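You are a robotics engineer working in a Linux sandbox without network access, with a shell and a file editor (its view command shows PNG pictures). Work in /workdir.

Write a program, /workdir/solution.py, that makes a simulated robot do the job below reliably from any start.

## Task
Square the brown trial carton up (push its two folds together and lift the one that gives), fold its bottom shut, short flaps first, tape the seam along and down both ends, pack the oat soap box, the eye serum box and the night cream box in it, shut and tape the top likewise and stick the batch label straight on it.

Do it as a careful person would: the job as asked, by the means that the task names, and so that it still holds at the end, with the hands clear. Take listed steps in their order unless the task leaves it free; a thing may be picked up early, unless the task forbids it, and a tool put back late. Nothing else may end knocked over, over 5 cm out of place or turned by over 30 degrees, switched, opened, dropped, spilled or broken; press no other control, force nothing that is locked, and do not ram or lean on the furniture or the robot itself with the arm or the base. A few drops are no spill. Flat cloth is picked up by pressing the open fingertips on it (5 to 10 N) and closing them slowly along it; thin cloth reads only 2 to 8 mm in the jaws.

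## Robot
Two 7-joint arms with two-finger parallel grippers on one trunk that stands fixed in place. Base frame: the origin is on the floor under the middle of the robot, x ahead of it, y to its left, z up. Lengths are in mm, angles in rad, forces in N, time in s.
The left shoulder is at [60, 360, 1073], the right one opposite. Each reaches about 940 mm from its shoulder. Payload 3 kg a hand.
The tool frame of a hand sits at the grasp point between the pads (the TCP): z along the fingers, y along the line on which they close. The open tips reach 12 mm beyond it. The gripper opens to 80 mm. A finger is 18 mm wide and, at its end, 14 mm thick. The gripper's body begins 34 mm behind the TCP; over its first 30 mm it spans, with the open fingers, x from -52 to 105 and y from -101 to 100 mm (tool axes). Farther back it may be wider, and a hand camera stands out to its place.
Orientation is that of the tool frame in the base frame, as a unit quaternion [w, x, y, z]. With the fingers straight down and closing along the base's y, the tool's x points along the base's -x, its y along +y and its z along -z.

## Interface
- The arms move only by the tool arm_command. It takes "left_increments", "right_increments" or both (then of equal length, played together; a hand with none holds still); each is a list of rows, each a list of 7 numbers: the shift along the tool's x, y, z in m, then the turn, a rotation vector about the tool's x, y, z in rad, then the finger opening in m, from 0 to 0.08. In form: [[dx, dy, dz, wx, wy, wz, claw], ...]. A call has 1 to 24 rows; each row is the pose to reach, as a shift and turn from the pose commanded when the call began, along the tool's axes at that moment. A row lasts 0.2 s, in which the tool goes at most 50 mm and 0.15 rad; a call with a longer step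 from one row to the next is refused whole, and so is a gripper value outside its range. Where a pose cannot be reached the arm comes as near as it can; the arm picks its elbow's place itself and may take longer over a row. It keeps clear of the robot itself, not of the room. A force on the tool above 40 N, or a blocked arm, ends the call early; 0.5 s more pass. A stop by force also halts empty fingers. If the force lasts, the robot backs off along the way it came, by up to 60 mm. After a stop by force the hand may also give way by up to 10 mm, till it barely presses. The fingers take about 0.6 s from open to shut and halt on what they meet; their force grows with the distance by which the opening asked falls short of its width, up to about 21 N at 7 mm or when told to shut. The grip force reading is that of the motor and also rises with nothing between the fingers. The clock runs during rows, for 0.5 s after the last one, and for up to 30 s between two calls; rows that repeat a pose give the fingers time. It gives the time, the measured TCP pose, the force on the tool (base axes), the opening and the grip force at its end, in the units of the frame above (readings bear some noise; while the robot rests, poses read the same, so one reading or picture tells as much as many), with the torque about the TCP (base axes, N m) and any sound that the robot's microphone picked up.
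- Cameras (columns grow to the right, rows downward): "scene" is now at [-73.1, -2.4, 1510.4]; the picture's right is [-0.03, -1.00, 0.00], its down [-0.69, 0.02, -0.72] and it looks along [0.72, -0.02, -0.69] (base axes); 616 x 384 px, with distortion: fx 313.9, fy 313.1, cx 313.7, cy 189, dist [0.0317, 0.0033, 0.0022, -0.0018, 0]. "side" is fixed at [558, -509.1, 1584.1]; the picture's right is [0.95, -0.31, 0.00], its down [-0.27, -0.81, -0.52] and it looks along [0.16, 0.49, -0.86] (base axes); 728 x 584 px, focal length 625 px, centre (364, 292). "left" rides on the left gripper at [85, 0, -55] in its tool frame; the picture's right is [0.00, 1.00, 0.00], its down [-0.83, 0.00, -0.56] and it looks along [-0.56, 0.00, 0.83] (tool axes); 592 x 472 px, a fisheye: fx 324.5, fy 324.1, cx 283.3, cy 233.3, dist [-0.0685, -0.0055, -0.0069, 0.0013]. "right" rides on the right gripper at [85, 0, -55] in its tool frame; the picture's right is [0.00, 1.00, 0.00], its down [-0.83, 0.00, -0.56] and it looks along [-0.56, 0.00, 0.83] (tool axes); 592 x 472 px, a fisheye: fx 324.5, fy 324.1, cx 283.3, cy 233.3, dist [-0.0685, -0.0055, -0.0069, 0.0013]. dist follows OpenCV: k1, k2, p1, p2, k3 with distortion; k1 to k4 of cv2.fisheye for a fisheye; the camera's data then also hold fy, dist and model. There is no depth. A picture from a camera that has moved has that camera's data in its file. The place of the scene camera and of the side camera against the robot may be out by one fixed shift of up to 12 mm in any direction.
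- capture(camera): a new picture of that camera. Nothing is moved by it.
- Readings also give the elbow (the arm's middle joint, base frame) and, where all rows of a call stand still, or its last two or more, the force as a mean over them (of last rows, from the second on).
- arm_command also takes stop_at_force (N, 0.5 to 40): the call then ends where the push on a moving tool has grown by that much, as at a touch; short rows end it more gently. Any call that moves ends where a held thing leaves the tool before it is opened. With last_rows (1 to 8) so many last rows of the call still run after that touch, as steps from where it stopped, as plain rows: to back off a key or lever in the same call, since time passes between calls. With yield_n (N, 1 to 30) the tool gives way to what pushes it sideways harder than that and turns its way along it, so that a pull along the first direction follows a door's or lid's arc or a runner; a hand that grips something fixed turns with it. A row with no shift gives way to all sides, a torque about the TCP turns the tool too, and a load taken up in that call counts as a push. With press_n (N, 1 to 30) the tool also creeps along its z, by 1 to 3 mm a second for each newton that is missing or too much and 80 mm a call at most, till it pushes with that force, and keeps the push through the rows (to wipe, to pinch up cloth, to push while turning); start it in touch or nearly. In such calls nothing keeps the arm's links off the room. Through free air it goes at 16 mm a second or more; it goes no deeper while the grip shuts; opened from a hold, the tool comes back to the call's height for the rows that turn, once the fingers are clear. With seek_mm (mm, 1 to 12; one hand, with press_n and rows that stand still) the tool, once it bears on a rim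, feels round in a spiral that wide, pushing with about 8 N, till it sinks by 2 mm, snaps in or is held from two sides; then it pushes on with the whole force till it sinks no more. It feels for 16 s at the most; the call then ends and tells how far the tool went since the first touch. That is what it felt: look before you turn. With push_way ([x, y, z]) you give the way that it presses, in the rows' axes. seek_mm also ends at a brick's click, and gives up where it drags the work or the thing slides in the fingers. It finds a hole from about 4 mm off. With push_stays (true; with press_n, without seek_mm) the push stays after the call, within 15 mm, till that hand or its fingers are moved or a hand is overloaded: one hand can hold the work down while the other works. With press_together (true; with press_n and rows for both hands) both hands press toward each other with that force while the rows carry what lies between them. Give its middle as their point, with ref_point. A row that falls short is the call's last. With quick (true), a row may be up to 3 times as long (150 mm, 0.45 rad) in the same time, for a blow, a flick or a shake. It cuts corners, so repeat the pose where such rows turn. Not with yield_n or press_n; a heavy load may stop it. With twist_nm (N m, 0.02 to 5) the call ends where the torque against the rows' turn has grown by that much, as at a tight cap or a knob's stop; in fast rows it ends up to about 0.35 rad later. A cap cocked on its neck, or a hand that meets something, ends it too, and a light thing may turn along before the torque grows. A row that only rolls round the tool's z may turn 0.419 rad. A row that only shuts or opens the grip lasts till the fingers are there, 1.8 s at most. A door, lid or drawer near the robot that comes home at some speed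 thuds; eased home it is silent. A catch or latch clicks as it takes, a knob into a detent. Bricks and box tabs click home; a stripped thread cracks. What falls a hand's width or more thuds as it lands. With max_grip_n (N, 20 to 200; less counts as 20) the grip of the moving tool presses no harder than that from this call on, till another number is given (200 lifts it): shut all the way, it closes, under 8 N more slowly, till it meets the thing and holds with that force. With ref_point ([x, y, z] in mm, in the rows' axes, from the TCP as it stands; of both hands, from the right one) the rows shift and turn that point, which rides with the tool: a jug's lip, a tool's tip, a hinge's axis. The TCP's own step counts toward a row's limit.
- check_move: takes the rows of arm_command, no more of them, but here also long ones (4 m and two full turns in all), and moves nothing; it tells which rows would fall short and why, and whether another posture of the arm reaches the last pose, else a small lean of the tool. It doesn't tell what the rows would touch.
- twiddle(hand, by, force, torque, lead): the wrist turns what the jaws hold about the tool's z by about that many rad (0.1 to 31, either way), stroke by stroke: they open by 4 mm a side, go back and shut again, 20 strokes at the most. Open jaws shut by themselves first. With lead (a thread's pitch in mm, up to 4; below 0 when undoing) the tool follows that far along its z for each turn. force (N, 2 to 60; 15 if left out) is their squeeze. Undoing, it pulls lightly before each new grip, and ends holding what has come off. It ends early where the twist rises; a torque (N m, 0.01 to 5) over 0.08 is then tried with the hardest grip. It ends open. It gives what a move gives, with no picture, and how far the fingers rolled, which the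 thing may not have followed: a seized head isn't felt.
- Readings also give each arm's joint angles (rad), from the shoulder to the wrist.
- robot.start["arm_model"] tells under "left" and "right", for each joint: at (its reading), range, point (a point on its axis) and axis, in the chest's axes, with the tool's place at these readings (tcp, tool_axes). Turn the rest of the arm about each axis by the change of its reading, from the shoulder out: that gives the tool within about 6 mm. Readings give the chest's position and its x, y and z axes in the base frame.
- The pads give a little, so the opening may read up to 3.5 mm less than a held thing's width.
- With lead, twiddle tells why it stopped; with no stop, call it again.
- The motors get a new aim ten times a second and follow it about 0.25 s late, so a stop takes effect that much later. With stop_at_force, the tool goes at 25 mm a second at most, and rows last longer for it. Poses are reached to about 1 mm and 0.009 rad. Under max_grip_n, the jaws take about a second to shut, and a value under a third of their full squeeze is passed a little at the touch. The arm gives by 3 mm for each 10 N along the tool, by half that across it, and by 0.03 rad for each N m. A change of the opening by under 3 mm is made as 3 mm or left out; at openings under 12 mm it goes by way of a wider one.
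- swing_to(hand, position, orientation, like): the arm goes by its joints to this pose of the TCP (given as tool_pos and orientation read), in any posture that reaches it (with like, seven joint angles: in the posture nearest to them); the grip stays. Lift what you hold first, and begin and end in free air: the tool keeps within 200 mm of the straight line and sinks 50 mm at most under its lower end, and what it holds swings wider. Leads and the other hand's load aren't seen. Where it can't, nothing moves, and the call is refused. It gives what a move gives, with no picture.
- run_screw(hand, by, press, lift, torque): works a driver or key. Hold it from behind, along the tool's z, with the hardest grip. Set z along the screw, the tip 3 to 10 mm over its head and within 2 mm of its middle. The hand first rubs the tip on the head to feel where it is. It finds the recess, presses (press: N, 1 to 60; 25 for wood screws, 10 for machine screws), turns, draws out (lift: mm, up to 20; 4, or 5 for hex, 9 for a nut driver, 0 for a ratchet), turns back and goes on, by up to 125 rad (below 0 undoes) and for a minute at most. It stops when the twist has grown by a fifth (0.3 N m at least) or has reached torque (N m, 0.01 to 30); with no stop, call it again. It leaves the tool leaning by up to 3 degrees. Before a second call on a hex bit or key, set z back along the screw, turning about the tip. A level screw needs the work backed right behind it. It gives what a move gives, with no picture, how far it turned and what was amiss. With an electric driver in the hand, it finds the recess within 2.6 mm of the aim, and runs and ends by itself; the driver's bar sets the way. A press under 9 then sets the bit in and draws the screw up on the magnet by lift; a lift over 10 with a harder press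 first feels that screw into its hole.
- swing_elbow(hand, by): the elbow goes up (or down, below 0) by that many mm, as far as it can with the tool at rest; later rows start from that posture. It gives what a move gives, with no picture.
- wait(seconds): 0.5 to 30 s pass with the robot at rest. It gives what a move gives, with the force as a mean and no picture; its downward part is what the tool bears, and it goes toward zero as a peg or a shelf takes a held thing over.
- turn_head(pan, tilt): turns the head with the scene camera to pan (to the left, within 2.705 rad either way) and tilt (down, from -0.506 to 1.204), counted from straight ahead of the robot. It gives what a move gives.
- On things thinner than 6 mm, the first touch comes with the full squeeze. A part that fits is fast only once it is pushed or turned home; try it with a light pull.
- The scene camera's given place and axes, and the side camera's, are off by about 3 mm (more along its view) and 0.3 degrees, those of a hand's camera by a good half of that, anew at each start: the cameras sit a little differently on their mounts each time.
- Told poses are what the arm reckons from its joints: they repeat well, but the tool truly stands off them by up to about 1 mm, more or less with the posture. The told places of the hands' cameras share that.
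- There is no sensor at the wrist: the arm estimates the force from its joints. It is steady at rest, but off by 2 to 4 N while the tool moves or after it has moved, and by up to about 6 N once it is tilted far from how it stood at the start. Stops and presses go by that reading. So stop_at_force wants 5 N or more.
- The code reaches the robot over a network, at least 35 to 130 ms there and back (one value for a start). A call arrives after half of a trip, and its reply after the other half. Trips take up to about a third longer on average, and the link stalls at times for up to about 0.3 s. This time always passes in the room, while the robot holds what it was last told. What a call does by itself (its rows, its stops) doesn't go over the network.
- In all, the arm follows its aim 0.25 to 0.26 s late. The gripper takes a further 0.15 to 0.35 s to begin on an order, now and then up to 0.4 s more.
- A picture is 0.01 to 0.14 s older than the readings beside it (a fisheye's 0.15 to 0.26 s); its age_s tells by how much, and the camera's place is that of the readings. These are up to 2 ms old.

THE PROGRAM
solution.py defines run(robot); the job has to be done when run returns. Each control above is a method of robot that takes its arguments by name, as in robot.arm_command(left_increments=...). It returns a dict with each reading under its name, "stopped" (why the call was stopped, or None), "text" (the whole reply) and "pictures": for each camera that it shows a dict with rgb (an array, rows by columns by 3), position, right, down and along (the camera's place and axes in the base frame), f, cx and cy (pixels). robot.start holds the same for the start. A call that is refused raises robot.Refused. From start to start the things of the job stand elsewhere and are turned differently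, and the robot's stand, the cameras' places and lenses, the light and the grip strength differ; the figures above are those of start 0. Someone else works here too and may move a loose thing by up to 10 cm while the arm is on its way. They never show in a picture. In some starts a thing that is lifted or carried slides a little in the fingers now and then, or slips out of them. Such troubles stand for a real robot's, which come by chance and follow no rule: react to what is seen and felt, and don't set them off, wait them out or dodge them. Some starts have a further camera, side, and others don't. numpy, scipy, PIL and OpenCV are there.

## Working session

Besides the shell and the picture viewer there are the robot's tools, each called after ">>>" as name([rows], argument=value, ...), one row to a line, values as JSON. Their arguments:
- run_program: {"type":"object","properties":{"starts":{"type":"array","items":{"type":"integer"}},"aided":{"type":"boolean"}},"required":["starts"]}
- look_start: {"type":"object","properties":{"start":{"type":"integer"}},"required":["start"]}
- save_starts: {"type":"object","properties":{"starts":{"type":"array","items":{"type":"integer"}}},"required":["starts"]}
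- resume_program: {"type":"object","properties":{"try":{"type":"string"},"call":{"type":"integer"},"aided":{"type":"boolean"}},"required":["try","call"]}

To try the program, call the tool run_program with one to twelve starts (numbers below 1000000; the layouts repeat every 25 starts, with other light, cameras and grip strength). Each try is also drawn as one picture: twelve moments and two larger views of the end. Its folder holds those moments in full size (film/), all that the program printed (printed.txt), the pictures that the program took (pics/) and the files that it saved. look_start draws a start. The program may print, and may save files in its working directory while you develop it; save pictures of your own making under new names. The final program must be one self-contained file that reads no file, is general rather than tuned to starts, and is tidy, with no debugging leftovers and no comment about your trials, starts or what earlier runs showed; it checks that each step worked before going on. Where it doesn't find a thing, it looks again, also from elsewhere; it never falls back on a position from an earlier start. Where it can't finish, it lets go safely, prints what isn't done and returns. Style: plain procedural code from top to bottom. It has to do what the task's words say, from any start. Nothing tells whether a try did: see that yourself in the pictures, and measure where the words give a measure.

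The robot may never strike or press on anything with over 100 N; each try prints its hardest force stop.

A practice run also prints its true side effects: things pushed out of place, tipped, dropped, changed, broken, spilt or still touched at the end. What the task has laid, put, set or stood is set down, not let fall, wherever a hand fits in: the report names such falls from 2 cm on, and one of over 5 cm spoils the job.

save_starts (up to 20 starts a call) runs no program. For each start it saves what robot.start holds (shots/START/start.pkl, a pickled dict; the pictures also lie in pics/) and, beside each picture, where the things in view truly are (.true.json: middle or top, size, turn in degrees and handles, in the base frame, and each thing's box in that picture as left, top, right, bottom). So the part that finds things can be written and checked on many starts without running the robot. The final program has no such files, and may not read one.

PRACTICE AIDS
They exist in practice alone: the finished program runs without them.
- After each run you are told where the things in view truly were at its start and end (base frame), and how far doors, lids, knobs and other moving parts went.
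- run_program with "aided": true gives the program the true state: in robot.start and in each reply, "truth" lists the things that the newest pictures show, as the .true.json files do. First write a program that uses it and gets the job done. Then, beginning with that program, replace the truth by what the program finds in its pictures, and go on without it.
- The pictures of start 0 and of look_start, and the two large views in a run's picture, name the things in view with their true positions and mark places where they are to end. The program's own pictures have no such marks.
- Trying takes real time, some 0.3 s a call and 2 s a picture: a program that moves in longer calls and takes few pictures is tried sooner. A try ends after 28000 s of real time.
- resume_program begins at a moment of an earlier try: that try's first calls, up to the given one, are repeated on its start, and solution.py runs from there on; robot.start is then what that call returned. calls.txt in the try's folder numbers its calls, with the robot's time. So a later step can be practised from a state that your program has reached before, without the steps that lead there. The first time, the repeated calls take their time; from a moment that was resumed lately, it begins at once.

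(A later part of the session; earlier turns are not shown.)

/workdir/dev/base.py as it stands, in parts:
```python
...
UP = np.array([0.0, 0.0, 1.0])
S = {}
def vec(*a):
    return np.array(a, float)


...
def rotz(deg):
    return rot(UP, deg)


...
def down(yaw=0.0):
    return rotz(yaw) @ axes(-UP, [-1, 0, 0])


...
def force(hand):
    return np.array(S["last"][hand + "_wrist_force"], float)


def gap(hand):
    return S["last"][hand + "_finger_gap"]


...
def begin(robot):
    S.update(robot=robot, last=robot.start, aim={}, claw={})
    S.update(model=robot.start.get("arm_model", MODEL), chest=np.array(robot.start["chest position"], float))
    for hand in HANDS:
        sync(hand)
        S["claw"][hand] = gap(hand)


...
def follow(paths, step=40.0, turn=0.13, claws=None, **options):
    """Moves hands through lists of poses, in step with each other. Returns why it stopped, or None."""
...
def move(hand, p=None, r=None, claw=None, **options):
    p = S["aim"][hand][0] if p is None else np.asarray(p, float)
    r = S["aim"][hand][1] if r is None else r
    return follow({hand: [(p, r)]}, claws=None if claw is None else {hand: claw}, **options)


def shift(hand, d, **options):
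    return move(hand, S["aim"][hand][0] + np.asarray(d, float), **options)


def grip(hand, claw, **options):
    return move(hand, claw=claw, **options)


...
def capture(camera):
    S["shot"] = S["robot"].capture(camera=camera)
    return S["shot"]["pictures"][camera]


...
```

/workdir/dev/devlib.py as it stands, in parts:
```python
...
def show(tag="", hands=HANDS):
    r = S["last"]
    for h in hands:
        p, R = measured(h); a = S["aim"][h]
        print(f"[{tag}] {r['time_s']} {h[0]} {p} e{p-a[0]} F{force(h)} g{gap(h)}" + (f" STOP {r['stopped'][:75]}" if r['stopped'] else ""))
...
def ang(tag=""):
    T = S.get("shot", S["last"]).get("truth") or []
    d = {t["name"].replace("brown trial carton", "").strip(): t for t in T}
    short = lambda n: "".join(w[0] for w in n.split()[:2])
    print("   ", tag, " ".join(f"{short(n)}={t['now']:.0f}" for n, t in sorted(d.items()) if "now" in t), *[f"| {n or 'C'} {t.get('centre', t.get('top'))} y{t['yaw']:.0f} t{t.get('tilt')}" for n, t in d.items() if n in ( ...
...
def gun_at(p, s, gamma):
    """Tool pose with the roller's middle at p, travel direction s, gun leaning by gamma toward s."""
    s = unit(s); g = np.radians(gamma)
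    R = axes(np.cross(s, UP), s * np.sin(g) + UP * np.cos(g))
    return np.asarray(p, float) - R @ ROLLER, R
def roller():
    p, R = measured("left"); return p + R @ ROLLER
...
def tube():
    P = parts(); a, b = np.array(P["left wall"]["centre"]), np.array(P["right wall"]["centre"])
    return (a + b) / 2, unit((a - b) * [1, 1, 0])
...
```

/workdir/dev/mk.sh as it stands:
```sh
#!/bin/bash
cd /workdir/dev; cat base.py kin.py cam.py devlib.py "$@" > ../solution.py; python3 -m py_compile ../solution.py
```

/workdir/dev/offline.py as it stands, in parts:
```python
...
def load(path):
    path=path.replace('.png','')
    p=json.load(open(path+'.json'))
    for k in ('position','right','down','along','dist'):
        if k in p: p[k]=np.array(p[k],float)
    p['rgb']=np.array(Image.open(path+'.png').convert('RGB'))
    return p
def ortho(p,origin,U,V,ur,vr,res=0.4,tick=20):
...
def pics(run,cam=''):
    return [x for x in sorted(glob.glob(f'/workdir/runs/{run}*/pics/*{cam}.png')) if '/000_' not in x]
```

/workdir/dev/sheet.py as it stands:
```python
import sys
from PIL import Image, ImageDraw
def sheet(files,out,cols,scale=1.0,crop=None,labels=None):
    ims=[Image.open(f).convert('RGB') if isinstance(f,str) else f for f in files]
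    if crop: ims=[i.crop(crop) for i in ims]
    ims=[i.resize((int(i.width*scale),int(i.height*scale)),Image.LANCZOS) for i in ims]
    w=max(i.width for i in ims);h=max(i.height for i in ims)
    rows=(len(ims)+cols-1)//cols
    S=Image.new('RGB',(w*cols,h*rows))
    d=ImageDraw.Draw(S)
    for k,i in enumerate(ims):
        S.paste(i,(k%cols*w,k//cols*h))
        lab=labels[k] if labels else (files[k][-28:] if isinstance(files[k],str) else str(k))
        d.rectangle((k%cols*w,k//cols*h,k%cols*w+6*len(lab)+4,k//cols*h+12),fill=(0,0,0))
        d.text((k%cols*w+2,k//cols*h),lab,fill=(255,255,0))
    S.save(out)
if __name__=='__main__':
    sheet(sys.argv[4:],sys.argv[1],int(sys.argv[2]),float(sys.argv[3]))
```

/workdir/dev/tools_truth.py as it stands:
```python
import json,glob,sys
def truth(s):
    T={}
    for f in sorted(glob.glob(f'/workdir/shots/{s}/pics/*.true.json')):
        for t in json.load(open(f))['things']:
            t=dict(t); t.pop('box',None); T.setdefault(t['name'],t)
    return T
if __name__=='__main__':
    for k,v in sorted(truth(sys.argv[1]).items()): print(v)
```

>>> resume_program(try="030_start2", call=195, aided=true)

```text
start 2: the program crashed; ended at 388 s after 20 calls; force stops 0; side effects: tc carton back bottom is still touched; tc carton front bottom is still touched; picture: runs/032_start2/film.png
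truly, at the start (base frame, mm): brown trial carton middle [735.0, 105.0, 732.0], turned -90.0 degrees; oat soap box middle [617.0, -418.0, 745.0], turned -3.0 degrees; brown trial carton inside top [690.0, 105.0, 808.0], turned -90.0 degrees; eye serum box middle [833.0, -316.0, 747.0], turned 118.0 degrees; night cream box middle [730.0, -294.0, 750.0], turned 59.0 degrees; batch label middle [675.0, 315.0, 805.0], turned -90.0 degrees; brown trial carton left bottom flap middle [650.0, 140.0, 738.0], turned to 0.0 degrees (shut 90.0, open 0.0); brown trial carton front bottom flap middle [646.0, 105.0, 732.0], turned to 0.0 degrees (shut 90.0, open 0.0); label feeder middle [701.0, 315.0, 767.0], turned -90.0 degrees; brown trial carton left wall middle [735.0, 140.0, 738.0], turned to 2.0 degrees (shut 90.0, open 0.0); brown trial carton back bottom flap middle [646.0, -45.0, 741.0], turned to 0.0 degrees (shut 90.0, open 0.0); brown trial carton right bottom flap middle [650.0, -80.0, 734.0], turned to -0.0 degrees (shut 90.0, open 0.0); brown trial carton back wall middle [735.0, -45.0, 741.0], turned to 178.0 degrees (shut 90.0, open 0.0); brown trial carton left top flap middle [820.0, 140.0, 738.0], turned to 0.0 degrees (shut 90.0, open 0.0); brown trial carton front top flap middle [824.0, 105.0, 732.0], turned to 0.0 degrees (shut 90.0, open 0.0)
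truly, at the end (base frame, mm): brown trial carton middle [668.0, 46.0, 856.0], turned -134.0 degrees; oat soap box middle [617.0, -418.0, 745.0], turned -3.0 degrees; brown trial carton inside top [724.0, -7.0, 901.0], turned -134.0 degrees; eye serum box middle [790.0, -450.0, 747.0], turned -90.0 degrees; night cream box middle [700.0, -500.0, 750.0], turned 90.0 degrees; batch label middle [667.0, 340.0, 805.0], turned -102.0 degrees; brown trial carton right bottom flap middle [671.0, -63.0, 895.0], turned to 102.2 degrees (shut 90.0, open 0.0); brown trial carton right wall middle [645.0, -90.0, 856.0], turned to 88.1 degrees (shut 90.0, open 0.0); brown trial carton back bottom flap middle [749.0, -38.0, 914.0], turned to 80.4 degrees (shut 90.0, open 0.0); brown trial carton front bottom flap middle [695.0, 20.0, 913.0], turned to 81.0 degrees (shut 90.0, open 0.0); brown trial carton back wall middle [776.0, -64.0, 856.0], turned to 91.9 degrees (shut 90.0, open 0.0); brown trial carton left bottom flap middle [772.0, 45.0, 902.0], turned to 91.9 degrees (shut 90.0, open 0.0); brown trial carton right top flap middle [644.0, -89.0, 772.0], turned to -0.0 degrees (shut 90.0, open 0.0); brown trial carton back top flap middle [775.0, -63.0, 768.0], turned to 1.1 degrees (shut 90.0, open 0.0); brown trial carton front top flap middle [669.0, 46.0, 768.0], turned to 0.9 degrees (shut 90.0, open 0.0); brown trial carton left wall middle [800.0, 72.0, 856.0], turned to 88.1 degrees (shut 90.0, open 0.0)
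truly, parts that move: brown trial carton left bottom flap turns from 90 (shut) to 0 (open) degrees: 0 at the start, 0 to 92.1 on the way, 91.9 at the end; brown trial carton front bottom flap turns from 90 (shut) to 0 (open) degrees: 0 at the start, -43.2 to 81 on the way, 81 at the end; brown trial carton left wall turns from 90 (shut) to 0 (open) degrees: 2 at the start, 2 to 89.5 on the way, 88.1 at the end; brown trial carton back bottom flap turns from 90 (shut) to 0 (open) degrees: 0 at the start, -38.8 to 80.4 on the way, 80.4 at the end; brown trial carton right bottom flap turns from 90 (shut) to 0 (open) degrees: -0 at the start, -0 to 102.4 on the way, 102.2 at the end; brown trial carton back wall turns from 90 (shut) to 0 (open) degrees: 178 at the start, 90.5 to 178 on the way, 91.9 at the end; brown trial carton left top flap turns from 90 (shut) to 0 (open) degrees: 0 at the start, 0 to 0 on the way, 0 at the end; brown trial carton front top flap turns from 90 (shut) to 0 (open) degrees: 0 at the start, 0 to 0.9 on the way, 0.9 at the end
[out] 369.3 l [614.6  95.9 951.9] e[ 0.2  0.2 -0. ] F[ 0.9 -0.3  0.2] g0.0
[out] 369.3 r [ 829.8 -112.4  951.9] e[ 0.2  0.3 -0. ] F[-0.9 -1.3  0.4] g0.0
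[in] 371.8 l [678.7  33.5 963.4] e[-0.1  0.1  1.5] F[-3.5  2.6  2.1] g0.0
[in] 371.8 r [765.9 -50.6 963.3] e[ 0.7 -0.2  1.4] F[ 3.1 -2.6  4.3] g0.0
     bb=32 bt=1 bw=92 fb=32 ft=1 lb=92 lt=0 lw=88 rb=102 rt=-0 rw=88 | C [668.0, 46.0, 856.0] y-134 t90
[down] 373.9 l [689.   23.6 927.8] e[ 1.9 -1.7  7. ] F[ 2.5 -3.4 11.5] g0.0
[down] 373.9 r [755.1 -38.7 927.9] e[-1.8  3.6  7.1] F[-8.6 -1.8 14. ] g0.0
     bb=79 bt=1 bw=92 fb=78 ft=1 lb=92 lt=0 lw=88 rb=102 rt=-0 rw=88 | C [668.0, 46.0, 856.0] y-134 t90
    rel bb=44 bt=1 bw=92 fb=42 ft=1 lb=92 lt=0 lw=88 rb=102 rt=-0 rw=88 | C [668.0, 46.0, 856.0] y-134 t90
[hold] 387.5 r [668.5 -65.8 927.7] e[1.3 1.  7.6] F[ 0.   1.2 11.2] g68.9
     bb=80 bt=1 bw=92 fb=81 ft=1 lb=92 lw=88 rb=102 rt=-0 rw=88 | C [668.0, 46.0, 856.0] y-134 t90 | inside [724.0, -7.0, 901.0] y-134 tNone
Traceback (most recent call last):
  File "solution.py", line 348, in run
    g, yaw = gunpose(); print(g, yaw)
             ~~~~~~~^^
  File "solution.py", line 294, in gunpose
    t = T["blue tape gun"]
        ~^^^^^^^^^^^^^^^^^
KeyError: 'blue tape gun'
```

```bash
cd /workdir/dev; python3 - <<'E'
exec(open('offline.py').read())
f=pics('032'); print(f)
sheet(f[-4:],'/tmp/a.png',2,1.0)
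E
cat ../runs/032*/calls.txt | tail -22
```

```text
['/workdir/runs/032_start2/pics/246_side.png', '/workdir/runs/032_start2/pics/247_side.png', '/workdir/runs/032_start2/pics/248_scene.png', '/workdir/runs/032_start2/pics/252_side.png', '/workdir/runs/032_start2/pics/254_side.png', '/workdir/runs/032_start2/pics/257_side.png', '/workdir/runs/032_start2/pics/259_side.png', '/workdir/runs/032_start2/pics/260_scene.png', '/workdir/runs/032_start2/pics/263_side.png', '/workdir/runs/032_start2/pics/264_left.png', '/workdir/runs/032_start2/pics/265_side.png', '/workdir/runs/032_start2/pics/266_scene.png']
194 363.5 s arm_command
195 363.6 s capture
196 363.7 s capture
197 363.8 s capture
198 367.9 s arm_command
199 369.3 s arm_command
200 371.8 s arm_command
201 371.9 s capture
202 373.9 s arm_command
203 374.0 s capture
204 377.6 s wait
205 379.1 s arm_command
206 379.2 s capture
207 381.6 s arm_command
208 381.7 s capture
209 381.8 s capture
210 385.3 s arm_command
211 387.5 s arm_command
212 387.6 s capture
213 387.7 s capture
214 387.8 s capture
215 387.8 s capture
```

View /tmp/a.png

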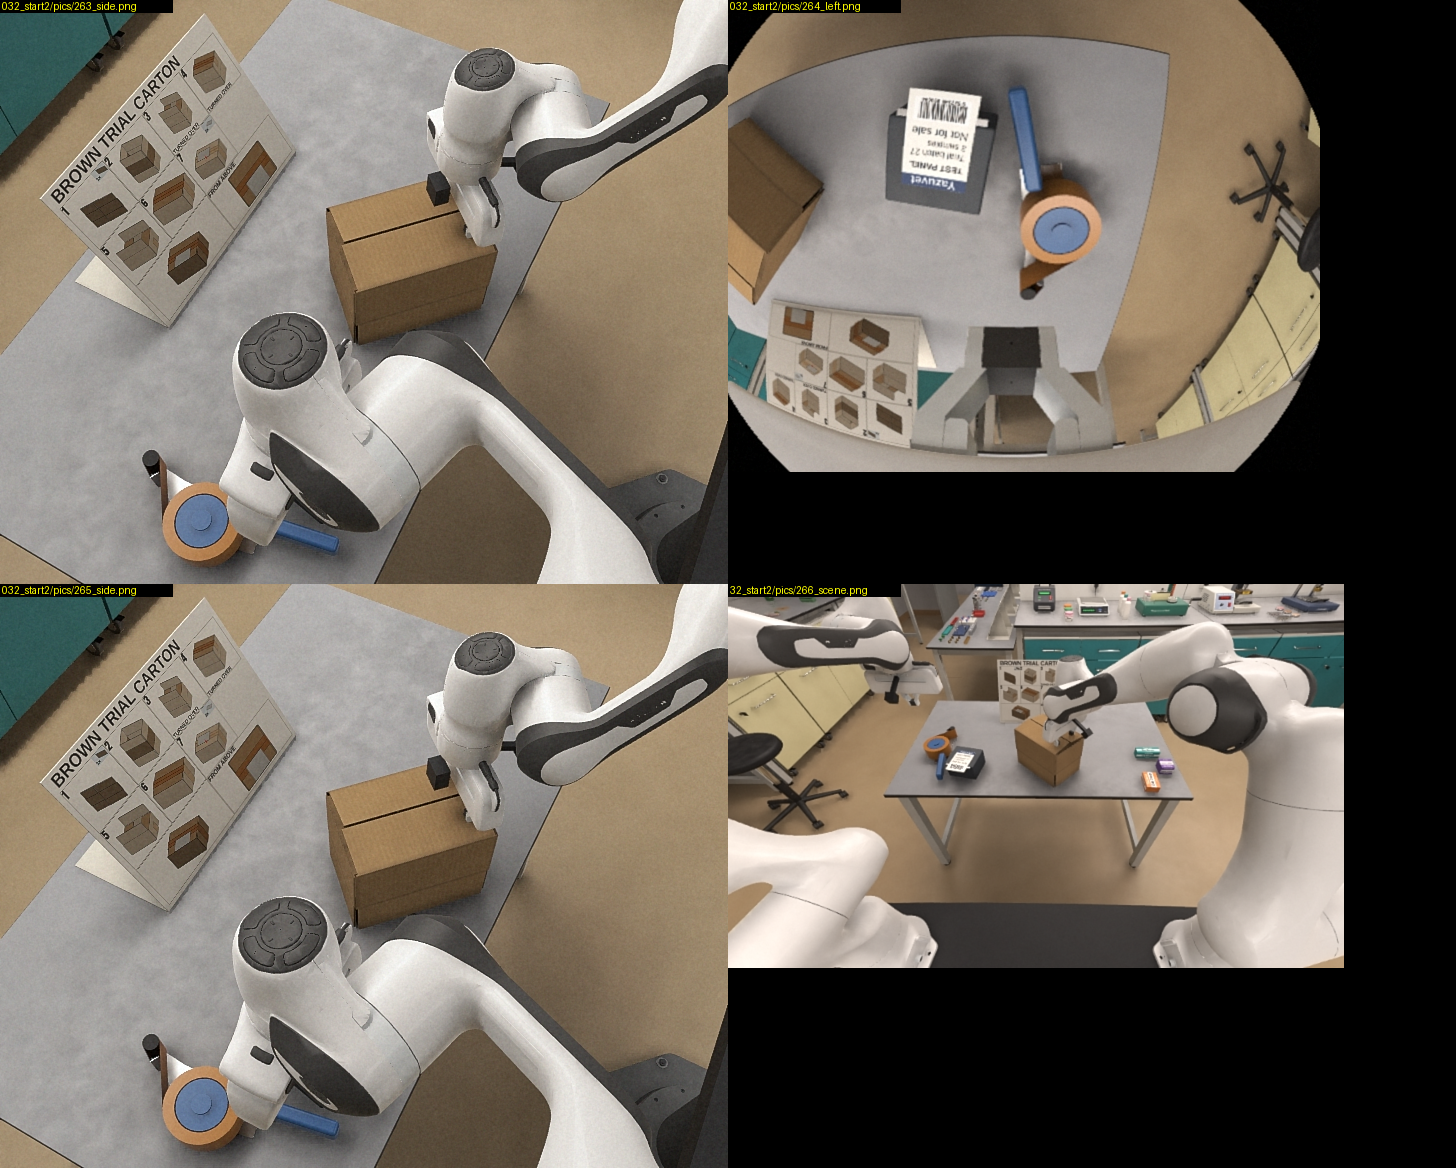

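```bash
cd /workdir/dev; python3 - <<'E'
exec(open('offline.py').read())
from tools_truth import truth
for s in range(30):
    T=truth(s); g=[t for n,t in T.items() if 'gun' in n]
    print(s,[(t['name'],t['centre'],t['yaw'],t['size']) for t in g], T.get('label feeder',{}).get('centre'))
p=load('/workdir/runs/032_start2/pics/264_left.png')
ortho(p,vec(0,0,780),[1,0,0],[0,1,0],(560,960),(580,260),0.5).save('/tmp/a.png')
E
```

```text
0 [('blue tape gun', [764.0, 469.0, 759.0], 10.0, [307.0, 125.0, 58.0])] [701.0, 315.0, 767.0]
1 [] [677.0, 451.0, 767.0]
2 [] [701.0, 315.0, 767.0]
3 [] [751.0, 350.0, 767.0]
4 [] [722.0, 503.0, 767.0]
5 [('blue tape gun', [764.0, 469.0, 759.0], 10.0, [307.0, 125.0, 58.0])] [704.0, 302.0, 767.0]
6 [] [736.0, 343.0, 767.0]
7 [] [739.0, 451.0, 767.0]
8 [] [701.0, 365.0, 767.0]
9 [('blue tape gun', [814.0, 469.0, 759.0], 10.0, [307.0, 125.0, 58.0])] [745.0, 303.0, 767.0]
10 [('blue tape gun', [764.0, 619.0, 759.0], 10.0, [307.0, 125.0, 58.0])] [701.0, 465.0, 767.0]
11 [('blue tape gun', [764.0, 669.0, 759.0], 10.0, [307.0, 125.0, 58.0])] [701.0, 515.0, 767.0]
12 [] [783.0, 456.0, 767.0]
13 [] [772.0, 505.0, 767.0]
14 [] [739.0, 310.0, 767.0]
15 [('blue tape gun', [764.0, 469.0, 759.0], 10.0, [307.0, 125.0, 58.0])] [701.0, 315.0, 767.0]
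16 [('blue tape gun', [764.0, 519.0, 759.0], 10.0, [307.0, 125.0, 58.0])] [701.0, 365.0, 767.0]
17 [] [711.0, 403.0, 767.0]
18 [] [701.0, 465.0, 767.0]
19 [('blue tape gun', [764.0, 669.0, 759.0], 10.0, [307.0, 125.0, 58.0])] [705.0, 500.0, 767.0]
20 [] [678.0, 508.0, 767.0]
21 [] [701.0, 315.0, 767.0]
22 [] [785.0, 351.0, 767.0]
23 [('blue tape gun', [764.0, 519.0, 759.0], 10.0, [307.0, 125.0, 58.0])] [664.0, 361.0, 767.0]
24 [] [690.0, 398.0, 767.0]
25 [('blue tape gun', [764.0, 469.0, 759.0], 10.0, [307.0, 125.0, 58.0])] [701.0, 315.0, 767.0]
26 [] [677.0, 452.0, 767.0]
27 [] [701.0, 315.0, 767.0]
28 [] [751.0, 350.0, 767.0]
29 [] [722.0, 503.0, 767.0]
```

View /tmp/a.png

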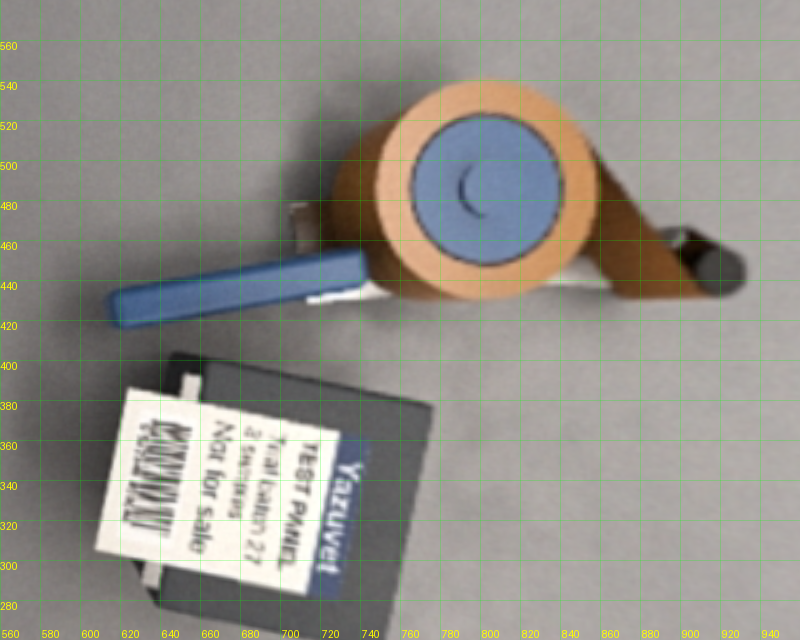

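```bash
cd /workdir/dev
cat > e7.py <<'E'
def run(robot):
    begin(robot)
    S["claw"].update(right=70)
    C = vec(722, -8, 0); s = rotz(46) @ vec(1, 0, 0); m = np.cross(UP, s); H = 907.5
    c, s = tube(); C = c * [1, 1, 0]; m = np.cross(UP, s); print(C, s)
    at = lambda a, b, z: C + s * a + m * b + UP * z
    for k in range(3):
        shift("right", [0, 0, -4]); show("hold", ["right"]); capture("side"); ang()
    g, yaw = vec(764, 469, 759), 10
    u, v = rotz(yaw) @ vec(1, 0, 0), rotz(yaw) @ vec(0, 1, 0)
    p = g - 47 * u - 18 * v
    move("left", [p[0], p[1], 950], down(yaw), claw=50); move("left", [p[0], p[1], 775], step=15); grip("left", 0)
    shift("left", v * 40, step=6); grip("left", 40); move("left", [*(p + v * 40)[:2], 742.6], step=5); grip("left", 0); show("gun", ["left"])
    shift("left", [0, 0, 250], step=20); show()
    P, R = gun_at(at(60, 120, H + 120), s, 45)
    print(move("left", [650, 400, 1150])); print(move("left", P, R)); show()
    follow({"left": [gun_at(at(20, 0, H + 60), s, 45)]}, step=20); show(); capture("side"); capture("right"); capture("left"); capture("scene")
E
./mk.sh e7.py
```

```text
(no output)
```

>>> resume_program(try="032_start2", call=211, aided=true)

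```text
start 2: the program ran to its end; ended at 415 s after 23 calls; force stops 1, the hardest at 40 N; side effects: tc carton back bottom is still touched; tc carton front bottom is still touched; tc gun is still touched; picture: runs/033_start2/film.png
truly, at the start (base frame, mm): brown trial carton middle [735.0, 105.0, 732.0], turned -90.0 degrees; oat soap box middle [617.0, -418.0, 745.0], turned -3.0 degrees; brown trial carton inside top [690.0, 105.0, 808.0], turned -90.0 degrees; eye serum box middle [833.0, -316.0, 747.0], turned 118.0 degrees; night cream box middle [730.0, -294.0, 750.0], turned 59.0 degrees; batch label middle [675.0, 315.0, 805.0], turned -90.0 degrees; brown trial carton left bottom flap middle [650.0, 140.0, 738.0], turned to 0.0 degrees (shut 90.0, open 0.0); brown trial carton front bottom flap middle [646.0, 105.0, 732.0], turned to 0.0 degrees (shut 90.0, open 0.0); label feeder middle [701.0, 315.0, 767.0], turned -90.0 degrees; brown trial carton left wall middle [735.0, 140.0, 738.0], turned to 2.0 degrees (shut 90.0, open 0.0); brown trial carton back bottom flap middle [646.0, -45.0, 741.0], turned to 0.0 degrees (shut 90.0, open 0.0); brown trial carton right bottom flap middle [650.0, -80.0, 734.0], turned to -0.0 degrees (shut 90.0, open 0.0); brown trial carton back wall middle [735.0, -45.0, 741.0], turned to 178.0 degrees (shut 90.0, open 0.0); brown trial carton left top flap middle [820.0, 140.0, 738.0], turned to 0.0 degrees (shut 90.0, open 0.0); brown trial carton front top flap middle [824.0, 105.0, 732.0], turned to 0.0 degrees (shut 90.0, open 0.0)
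truly, at the end (base frame, mm): brown trial carton middle [669.0, 47.0, 856.0], turned -134.0 degrees; oat soap box middle [617.0, -418.0, 745.0], turned -3.0 degrees; brown trial carton inside top [725.0, -6.0, 901.0], turned -134.0 degrees; eye serum box middle [790.0, -450.0, 747.0], turned -90.0 degrees; night cream box middle [700.0, -500.0, 750.0], turned 90.0 degrees; batch label middle [667.0, 340.0, 805.0], turned -102.0 degrees; brown trial carton right bottom flap middle [672.0, -62.0, 895.0], turned to 102.2 degrees (shut 90.0, open 0.0); brown trial carton right wall middle [646.0, -88.0, 856.0], turned to 88.0 degrees (shut 90.0, open 0.0); blue tape gun middle [826.0, 17.0, 1107.0], turned -103.0 degrees; brown trial carton back bottom flap middle [750.0, -36.0, 911.0], turned to 84.3 degrees (shut 90.0, open 0.0); brown trial carton front bottom flap middle [697.0, 21.0, 911.0], turned to 84.9 degrees (shut 90.0, open 0.0); brown trial carton back wall middle [777.0, -63.0, 856.0], turned to 92.0 degrees (shut 90.0, open 0.0); brown trial carton left bottom flap middle [773.0, 46.0, 902.0], turned to 91.9 degrees (shut 90.0, open 0.0); brown trial carton right top flap middle [646.0, -88.0, 772.0], turned to -0.0 degrees (shut 90.0, open 0.0); brown trial carton front top flap middle [670.0, 47.0, 768.0], turned to 0.9 degrees (shut 90.0, open 0.0); brown trial carton left wall middle [801.0, 73.0, 856.0], turned to 88.0 degrees (shut 90.0, open 0.0)
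truly, parts that move: brown trial carton left bottom flap turns from 90 (shut) to 0 (open) degrees: 0 at the start, 0 to 92.1 on the way, 91.9 at the end; brown trial carton front bottom flap turns from 90 (shut) to 0 (open) degrees: 0 at the start, -43.2 to 90.4 on the way, 84.9 at the end; brown trial carton left wall turns from 90 (shut) to 0 (open) degrees: 2 at the start, 2 to 89.5 on the way, 88 at the end; brown trial carton back bottom flap turns from 90 (shut) to 0 (open) degrees: 0 at the start, -38.8 to 90.5 on the way, 84.3 at the end; brown trial carton right bottom flap turns from 90 (shut) to 0 (open) degrees: -0 at the start, -0 to 102.4 on the way, 102.2 at the end; brown trial carton back wall turns from 90 (shut) to 0 (open) degrees: 178 at the start, 90.5 to 178 on the way, 92 at the end; brown trial carton left top flap turns from 90 (shut) to 0 (open) degrees: 0 at the start, 0 to 0 on the way, 0 at the end; brown trial carton front top flap turns from 90 (shut) to 0 (open) degrees: 0 at the start, 0 to 1 on the way, 0.9 at the end
[722.5  -9.    0. ] [0.7 0.7 0. ]
[hold] 388.4 r [668.9 -66.1 923.5] e[ 0.2 -0.2 -0.3] F[ 0.1 -0.6 12.3] g68.6
     bb=86 bt=1 bw=92 fb=86 ft=1 lb=92 lw=88 rb=102 rt=-0 rw=88 | C [668.0, 46.0, 856.0] y-134 t90 | inside [724.0, -7.0, 901.0] y-134 tNone
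[hold] 389.3 r [668.8 -66.  920.8] e[ 0.1 -0.1  1. ] F[ 0.7 -2.2 14.5] g68.3
     bb=90 bt=1 bw=92 fb=90 ft=1 lb=92 lw=88 rb=102 rt=-0 rw=88 | C [668.0, 46.0, 856.0] y-134 t90 | inside [723.0, -7.0, 901.0] y-134 tNone
[hold] 390.2 r [668.9 -66.2 920.7] e[ 0.2 -0.3  4.9] F[-1.7 -4.2 22.4] g68.3
     bb=90 bt=1 bw=92 fb=90 ft=1 lb=92 lw=88 rb=102 rt=-0 rw=88 | C [668.0, 46.0, 856.0] y-134 t90 | inside [724.0, -7.0, 901.0] y-134 tNone
[gun] 401.7 l [713.3 482.8 770.7] e[ 0.2 -0.2  0.4] F[-1.1  0.4  0.9] g21.8
[] 405.0 l [ 712.6  483.1 1020.9] e[-0.5  0.1  0.6] F[-1.2  0.4 -5. ] g21.8
[] 405.0 r [669.6 -65.5 924.7] e[0.9 0.4 8.9] F[-0.4 -3.3  8. ] g69.7
None
None
[] 412.1 l [ 765.1  184.6 1182.9] e[-0.3 -1.1 -0.9] F[-0.4 -3.3 -5. ] g21.8
[] 412.1 r [670.  -64.9 924.7] e[1.3 1.  8.9] F[2.1 0.9 6.9] g69.7
[] 414.2 l [ 824.8   73.  1122.4] e[ 0.4 -0.8 -1.4] F[-1.1 -3.3 -5.4] g21.8
[] 414.2 r [670.2 -64.7 924.9] e[1.5 1.2 9.1] F[2.6 0.1 7. ] g69.7
```

```bash
cd /workdir/dev; sed -i 's/v \* 40/v * 68/g; s/for k in range(3):/for k in range(2):/; s/shift("right", \[0, 0, -4\])/shift("right", [0, 0, -4.5])/' e7.py
cat >> e7.py <<'E'
    print(follow({"left": [gun_at(at(20, 0, H + 25), s, 45)]}, step=10))
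    print(follow({"left": [gun_at(at(20, 0, H + 5), s, 45)]}, stop_at_force=6)); show("touch"); print(roller() - C)
    z = roller()[2] - 3
    for a in (22, 50, 80, 105):
        follow({"left": [gun_at(at(a, 0, z), s, 45)]}, step=8); show(a, ["left"]); print(roller() - C)
        capture("side"); ang()
    capture("left"); capture("right")
E
./mk.sh e7.py
```

```text
(no output)
```

>>> resume_program(try="032_start2", call=211, aided=true)

```text
start 2: the program ran to its end; ended at 424 s after 33 calls; force stops 0; side effects: tc carton back bottom is still touched; tc carton front bottom is still touched; tc gun is still touched; picture: runs/034_start2/film.png
truly, at the start (base frame, mm): brown trial carton middle [735.0, 105.0, 732.0], turned -90.0 degrees; oat soap box middle [617.0, -418.0, 745.0], turned -3.0 degrees; brown trial carton inside top [690.0, 105.0, 808.0], turned -90.0 degrees; eye serum box middle [833.0, -316.0, 747.0], turned 118.0 degrees; night cream box middle [730.0, -294.0, 750.0], turned 59.0 degrees; batch label middle [675.0, 315.0, 805.0], turned -90.0 degrees; brown trial carton left bottom flap middle [650.0, 140.0, 738.0], turned to 0.0 degrees (shut 90.0, open 0.0); brown trial carton front bottom flap middle [646.0, 105.0, 732.0], turned to 0.0 degrees (shut 90.0, open 0.0); label feeder middle [701.0, 315.0, 767.0], turned -90.0 degrees; brown trial carton left wall middle [735.0, 140.0, 738.0], turned to 2.0 degrees (shut 90.0, open 0.0); brown trial carton back bottom flap middle [646.0, -45.0, 741.0], turned to 0.0 degrees (shut 90.0, open 0.0); brown trial carton right bottom flap middle [650.0, -80.0, 734.0], turned to -0.0 degrees (shut 90.0, open 0.0); brown trial carton back wall middle [735.0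, -45.0, 741.0], turned to 178.0 degrees (shut 90.0, open 0.0); brown trial carton left top flap middle [820.0, 140.0, 738.0], turned to 0.0 degrees (shut 90.0, open 0.0); brown trial carton front top flap middle [824.0, 105.0, 732.0], turned to 0.0 degrees (shut 90.0, open 0.0)
truly, at the end (base frame, mm): brown trial carton middle [668.0, 46.0, 856.0], turned -134.0 degrees; oat soap box middle [617.0, -418.0, 745.0], turned -3.0 degrees; brown trial carton inside top [724.0, -7.0, 901.0], turned -134.0 degrees; eye serum box middle [790.0, -450.0, 747.0], turned -90.0 degrees; night cream box middle [700.0, -500.0, 750.0], turned 90.0 degrees; batch label middle [667.0, 340.0, 805.0], turned -102.0 degrees; brown trial carton right bottom flap middle [671.0, -63.0, 895.0], turned to 102.2 degrees (shut 90.0, open 0.0); brown trial carton right wall middle [645.0, -89.0, 856.0], turned to 88.1 degrees (shut 90.0, open 0.0); blue tape gun middle [842.0, 110.0, 1056.0], turned -133.0 degrees; brown trial carton back bottom flap middle [748.0, -37.0, 907.0], turned to 90.0 degrees (shut 90.0, open 0.0); brown trial carton front bottom flap middle [696.0, 20.0, 907.0], turned to 90.0 degrees (shut 90.0, open 0.0); brown trial carton back wall middle [776.0, -64.0, 856.0], turned to 91.9 degrees (shut 90.0, open 0.0); brown trial carton left bottom flap middle [772.0, 45.0, 902.0], turned to 92.0 degrees (shut 90.0, open 0.0); brown trial carton right top flap middle [644.0, -89.0, 772.0], turned to -0.0 degrees (shut 90.0, open 0.0); brown trial carton front top flap middle [669.0, 46.0, 768.0], turned to 1.0 degrees (shut 90.0, open 0.0); brown trial carton left wall middle [800.0, 72.0, 856.0], turned to 88.1 degrees (shut 90.0, open 0.0)
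truly, parts that move: brown trial carton left bottom flap turns from 90 (shut) to 0 (open) degrees: 0 at the start, 0 to 92 on the way, 92 at the end; brown trial carton front bottom flap turns from 90 (shut) to 0 (open) degrees: 0 at the start, 0 to 90.4 on the way, 90 at the end; brown trial carton left wall turns from 90 (shut) to 0 (open) degrees: 2 at the start, 2 to 88.1 on the way, 88.1 at the end; brown trial carton back bottom flap turns from 90 (shut) to 0 (open) degrees: 0 at the start, 0 to 90.5 on the way, 90 at the end; brown trial carton right bottom flap turns from 90 (shut) to 0 (open) degrees: -0 at the start, -0 to 102.2 on the way, 102.2 at the end; brown trial carton back wall turns from 90 (shut) to 0 (open) degrees: 178 at the start, 91.9 to 178 on the way, 91.9 at the end; brown trial carton left top flap turns from 90 (shut) to 0 (open) degrees: 0 at the start, 0 to 0 on the way, 0 at the end; brown trial carton front top flap turns from 90 (shut) to 0 (open) degrees: 0 at the start, 0 to 1.2 on the way, 1 at the end
[722.5  -9.    0. ] [0.7 0.7 0. ]
[hold] 388.4 r [668.9 -66.1 922.8] e[ 0.2 -0.2 -0.5] F[-0.5 -0.7 12.8] g68.6
     bb=87 bt=1 bw=92 fb=87 ft=1 lb=92 lw=88 rb=102 rt=-0 rw=88 | C [668.0, 46.0, 856.0] y-134 t90 | inside [724.0, -7.0, 901.0] y-134 tNone
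[hold] 389.3 r [668.9 -66.1 920.7] e[ 0.2 -0.2  1.9] F[-2.6 -3.1 16.5] g68.3
     bb=90 bt=1 bw=92 fb=90 ft=1 lb=92 lw=88 rb=102 rt=-0 rw=88 | C [668.0, 46.0, 856.0] y-134 t90 | inside [724.0, -7.0, 901.0] y-134 tNone
[gun] 402.7 l [709.2 510.9 746.2] e[0.2 0.8 3.6] F[-0.6 -0.1  5.1] g22.1
[] 406.0 l [708.8 510.5 993.2] e[-0.2  0.4  0.6] F[-0.2  0.6 -3.4] g22.1
[] 406.0 r [669.  -66.1 920.7] e[ 0.3 -0.2  1.9] F[-2.  -3.1 17.9] g68.3
None
None
[] 413.2 l [ 766.3  187.3 1183.2] e[ 0.9  1.6 -0.6] F[ 0.3 -3.  -5.7] g22.1
[] 413.2 r [669.  -66.1 920.7] e[ 0.3 -0.2  1.9] F[-0.4 -2.7 17. ] g68.3
[] 415.2 l [ 825.4   74.5 1123.5] e[ 1.   0.7 -0.3] F[-0.9 -2.2 -6.3] g22.1
[] 415.2 r [668.9 -66.  920.7] e[ 0.2 -0.1  1.9] F[-1.1 -2.7 17.9] g68.3
None
stopped in row 1 (left hand): the force on the tool changed by as much as was asked; the commanded pose now lies on the row's line, as far along as the tool got
[touch] 418.4 l [ 825.8   75.5 1075.4] e[0. 0. 0.] F[-1.1 -4.2 -4.4] g21.8 STOP stopped in row 1 (left hand): the force on the tool changed by as much as w
[touch] 418.4 r [668.8 -65.7 921.2] e[0.1 0.2 2.4] F[-0.5 -1.8  2.1] g69.7 STOP stopped in row 1 (left hand): the force on the tool changed by as much as w
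[ 13.6  14.6 920.7]
[22] 419.2 l [ 825.6   74.3 1075.7] e[-0.2 -1.   1.7] F[-0.6 -3.5  0.1] g21.8
[ 13.7  14.2 920.5]
     bb=90 bw=92 fb=90 ft=1 lb=92 lw=88 rb=102 rt=-0 rw=88 | C [668.0, 46.0, 856.0] y-134 t90 | inside [724.0, -7.0, 901.0] y-134 tNone
[50] 420.6 l [ 845.5   95.2 1075.3] e[ 0.3 -0.3  1.3] F[-1.6 -2.6  0.6] g21.8
[ 33.3  34.6 920.5]
     bb=90 bw=92 fb=90 ft=1 lb=92 lw=88 rb=102 rt=-0 rw=88 | C [668.0, 46.0, 856.0] y-134 t90 | inside [724.0, -7.0, 901.0] y-134 tNone
[80] 422.1 l [ 865.8  117.  1075.8] e[-0.1 -0.2  1.8] F[-0.4 -3.7 -0.9] g21.8
[ 54.4  56.9 920.3]
     bb=90 bw=92 fb=90 ft=1 lb=92 lw=88 rb=102 rt=-0 rw=88 | C [668.0, 46.0, 856.0] y-134 t90 | inside [724.0, -7.0, 901.0] y-134 tNone
[105] 423.6 l [ 883.3  134.5 1075.8] e[ 0.1 -0.7  1.8] F[-2.6 -2.9 -0.8] g21.8
[ 71.6  74.2 920.6]
     bb=90 bw=92 fb=90 ft=1 lb=92 lw=88 rb=102 rt=-0 rw=88 | C [668.0, 46.0, 856.0] y-134 t90 | inside [724.0, -7.0, 901.0] y-134 tNone
```

```bash
cd /workdir/dev; python3 - <<'E'
exec(open('offline.py').read())
f=pics('034'); print([x.split('/')[-1] for x in f])
sheet(f[-6:],'/tmp/a.png',3,0.85)
E
tail -22 ../runs/034*/calls.txt
```

```text
['266_side.png', '267_scene.png', '269_side.png', '271_side.png', '284_side.png', '285_right.png', '286_left.png', '287_scene.png', '291_side.png', '293_side.png', '295_side.png', '297_side.png', '298_left.png', '299_right.png']
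223 401.5 s arm_command
224 402.7 s arm_command
225 406.0 s arm_command
226 407.8 s arm_command
227 413.2 s arm_command
228 415.2 s arm_command
229 415.2 s capture
230 415.4 s capture
231 415.4 s capture
232 415.5 s capture
233 416.9 s arm_command
234 418.4 s arm_command
235 419.2 s arm_command
236 419.2 s capture
237 420.6 s arm_command
238 420.7 s capture
239 422.1 s arm_command
240 422.2 s capture
241 423.6 s arm_command
242 423.6 s capture
243 423.7 s capture
244 423.8 s capture
```

View /tmp/a.png

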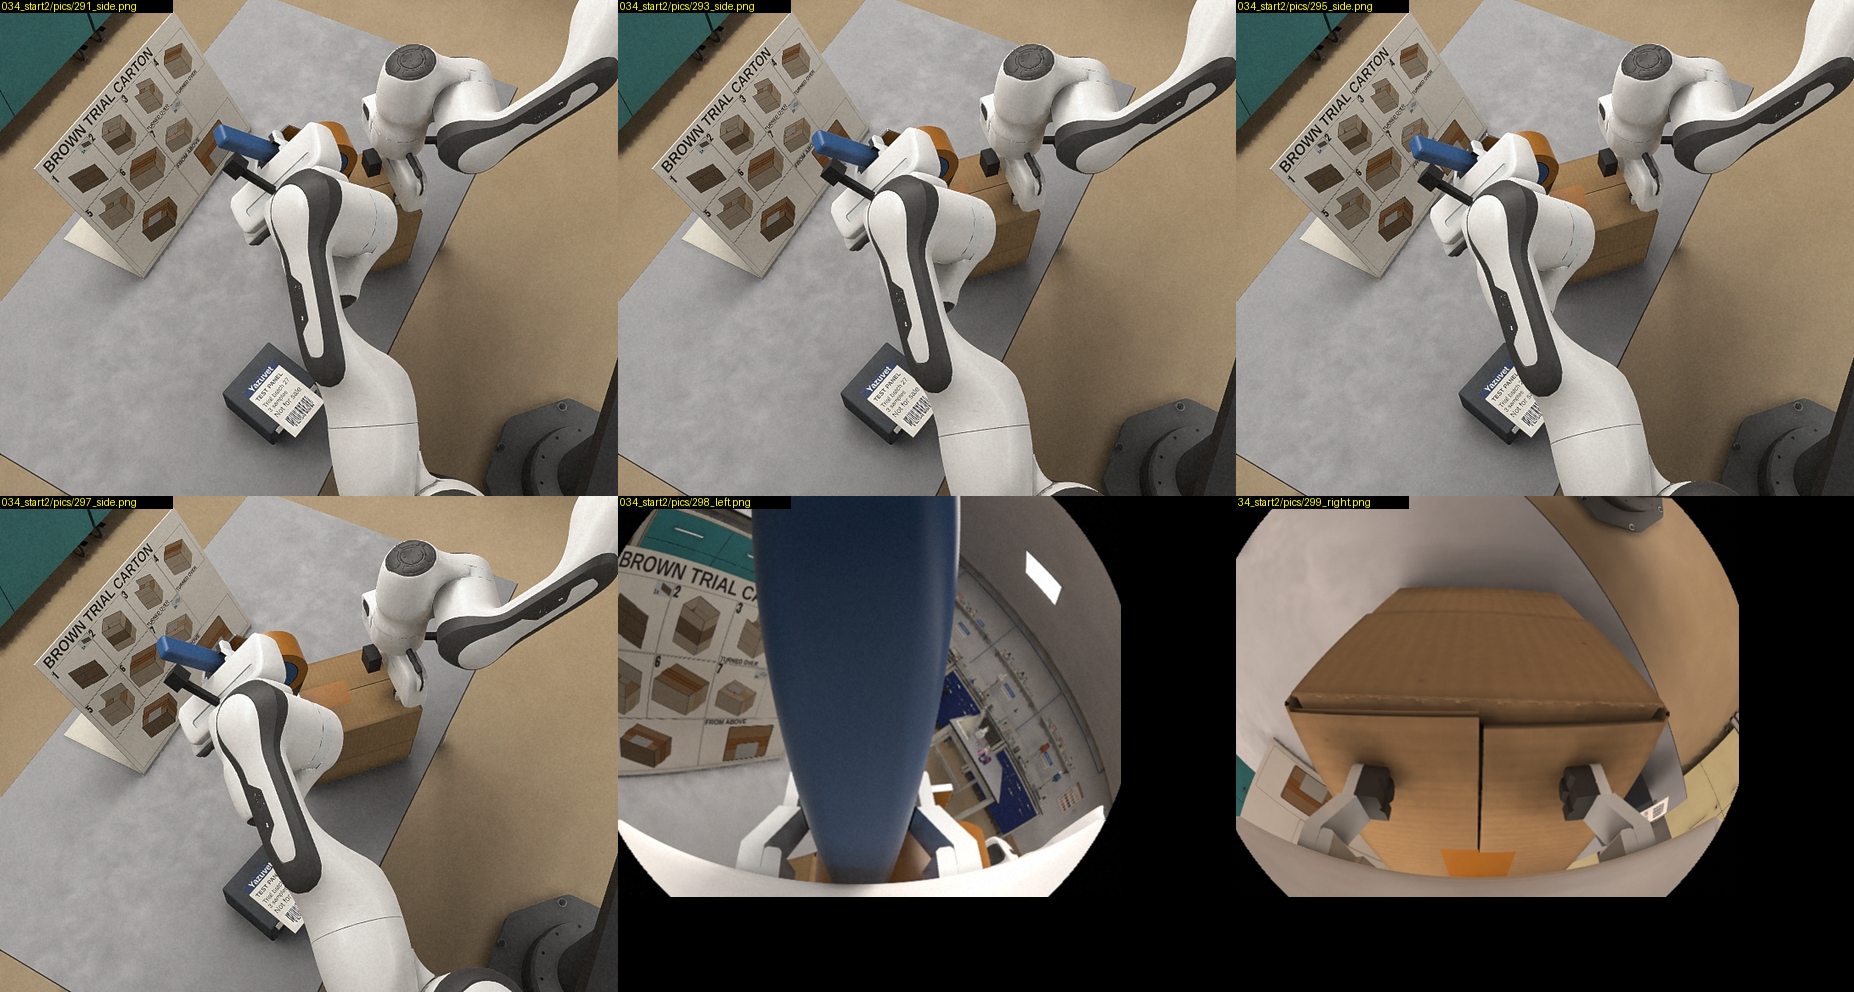

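```bash
cd /workdir/dev
python3 - <<'E'
exec(open('offline.py').read())
C=vec(722.5,-9,0); s=rotz(46)@vec(1,0,0); m=np.cross(UP,s)
a=ortho(load('/workdir/runs/034_start2/pics/297_side.png'),C+UP*909,s,m,(-140,140),(100,-100),0.4)
b=ortho(load('/workdir/runs/034_start2/pics/299_right.png'),C+UP*909,s,m,(-140,140),(100,-100),0.4)
im=Image.new('RGB',(a.width*2,a.height)); im.paste(a,(0,0)); im.paste(b,(a.width,0)); im.save('/tmp/a.png')
E
cat > e8.py <<'E'
def run(robot):
    begin(robot)
    S["claw"].update(right=70, left=0)
    C = vec(722.5, -9, 0); s = rotz(46) @ vec(1, 0, 0); m = np.cross(UP, s); H = 907.5
    at = lambda a, b, z: C + s * a + m * b + UP * z
    loc = lambda p: vec((p - C) @ s, (p - C) @ m, p[2])
    shift("left", [0, 0, 1.8]); print(loc(roller()))
    E, T = 112.5, 908.5
    def go(a, z, g, tag="", **o):
        why = follow({"left": [gun_at(at(a, 0, z), s, g)]}, step=o.pop("step", 6), **o); f = force("left")
        print(tag, g, loc(roller()), "F", vec(f @ s, f @ m, f[2]), "gap", gap("left"), "R", force("right"), why)
    go(E, T + 11, 50)
    for t, g in ((30, 55), (60, 60), (90, 65)):
        go(E + 10.5 * np.sin(np.radians(t)), T + 10.5 * np.cos(np.radians(t)), g, t)
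    capture("side"); ang()
    for d in (15, 30, 45):
        go(E + 10.5, T - d, 65, d)
    capture("side"); ang(); capture("scene")
    for g in (55, 45, 38, 32, 26):
        go(E + 12, T - 45, g, "cut"); print(S["last"]["text"][-200:] if "sound" in S["last"]["text"].lower() else "")
    capture("side"); capture("scene")
    go(E + 25, T - 45, 30, "off"); go(E + 45, T - 40, 30, "off"); capture("side"); capture("scene"); ang()
    print(S["last"]["text"])
E
./mk.sh e8.py
```

```text
(no output)
```

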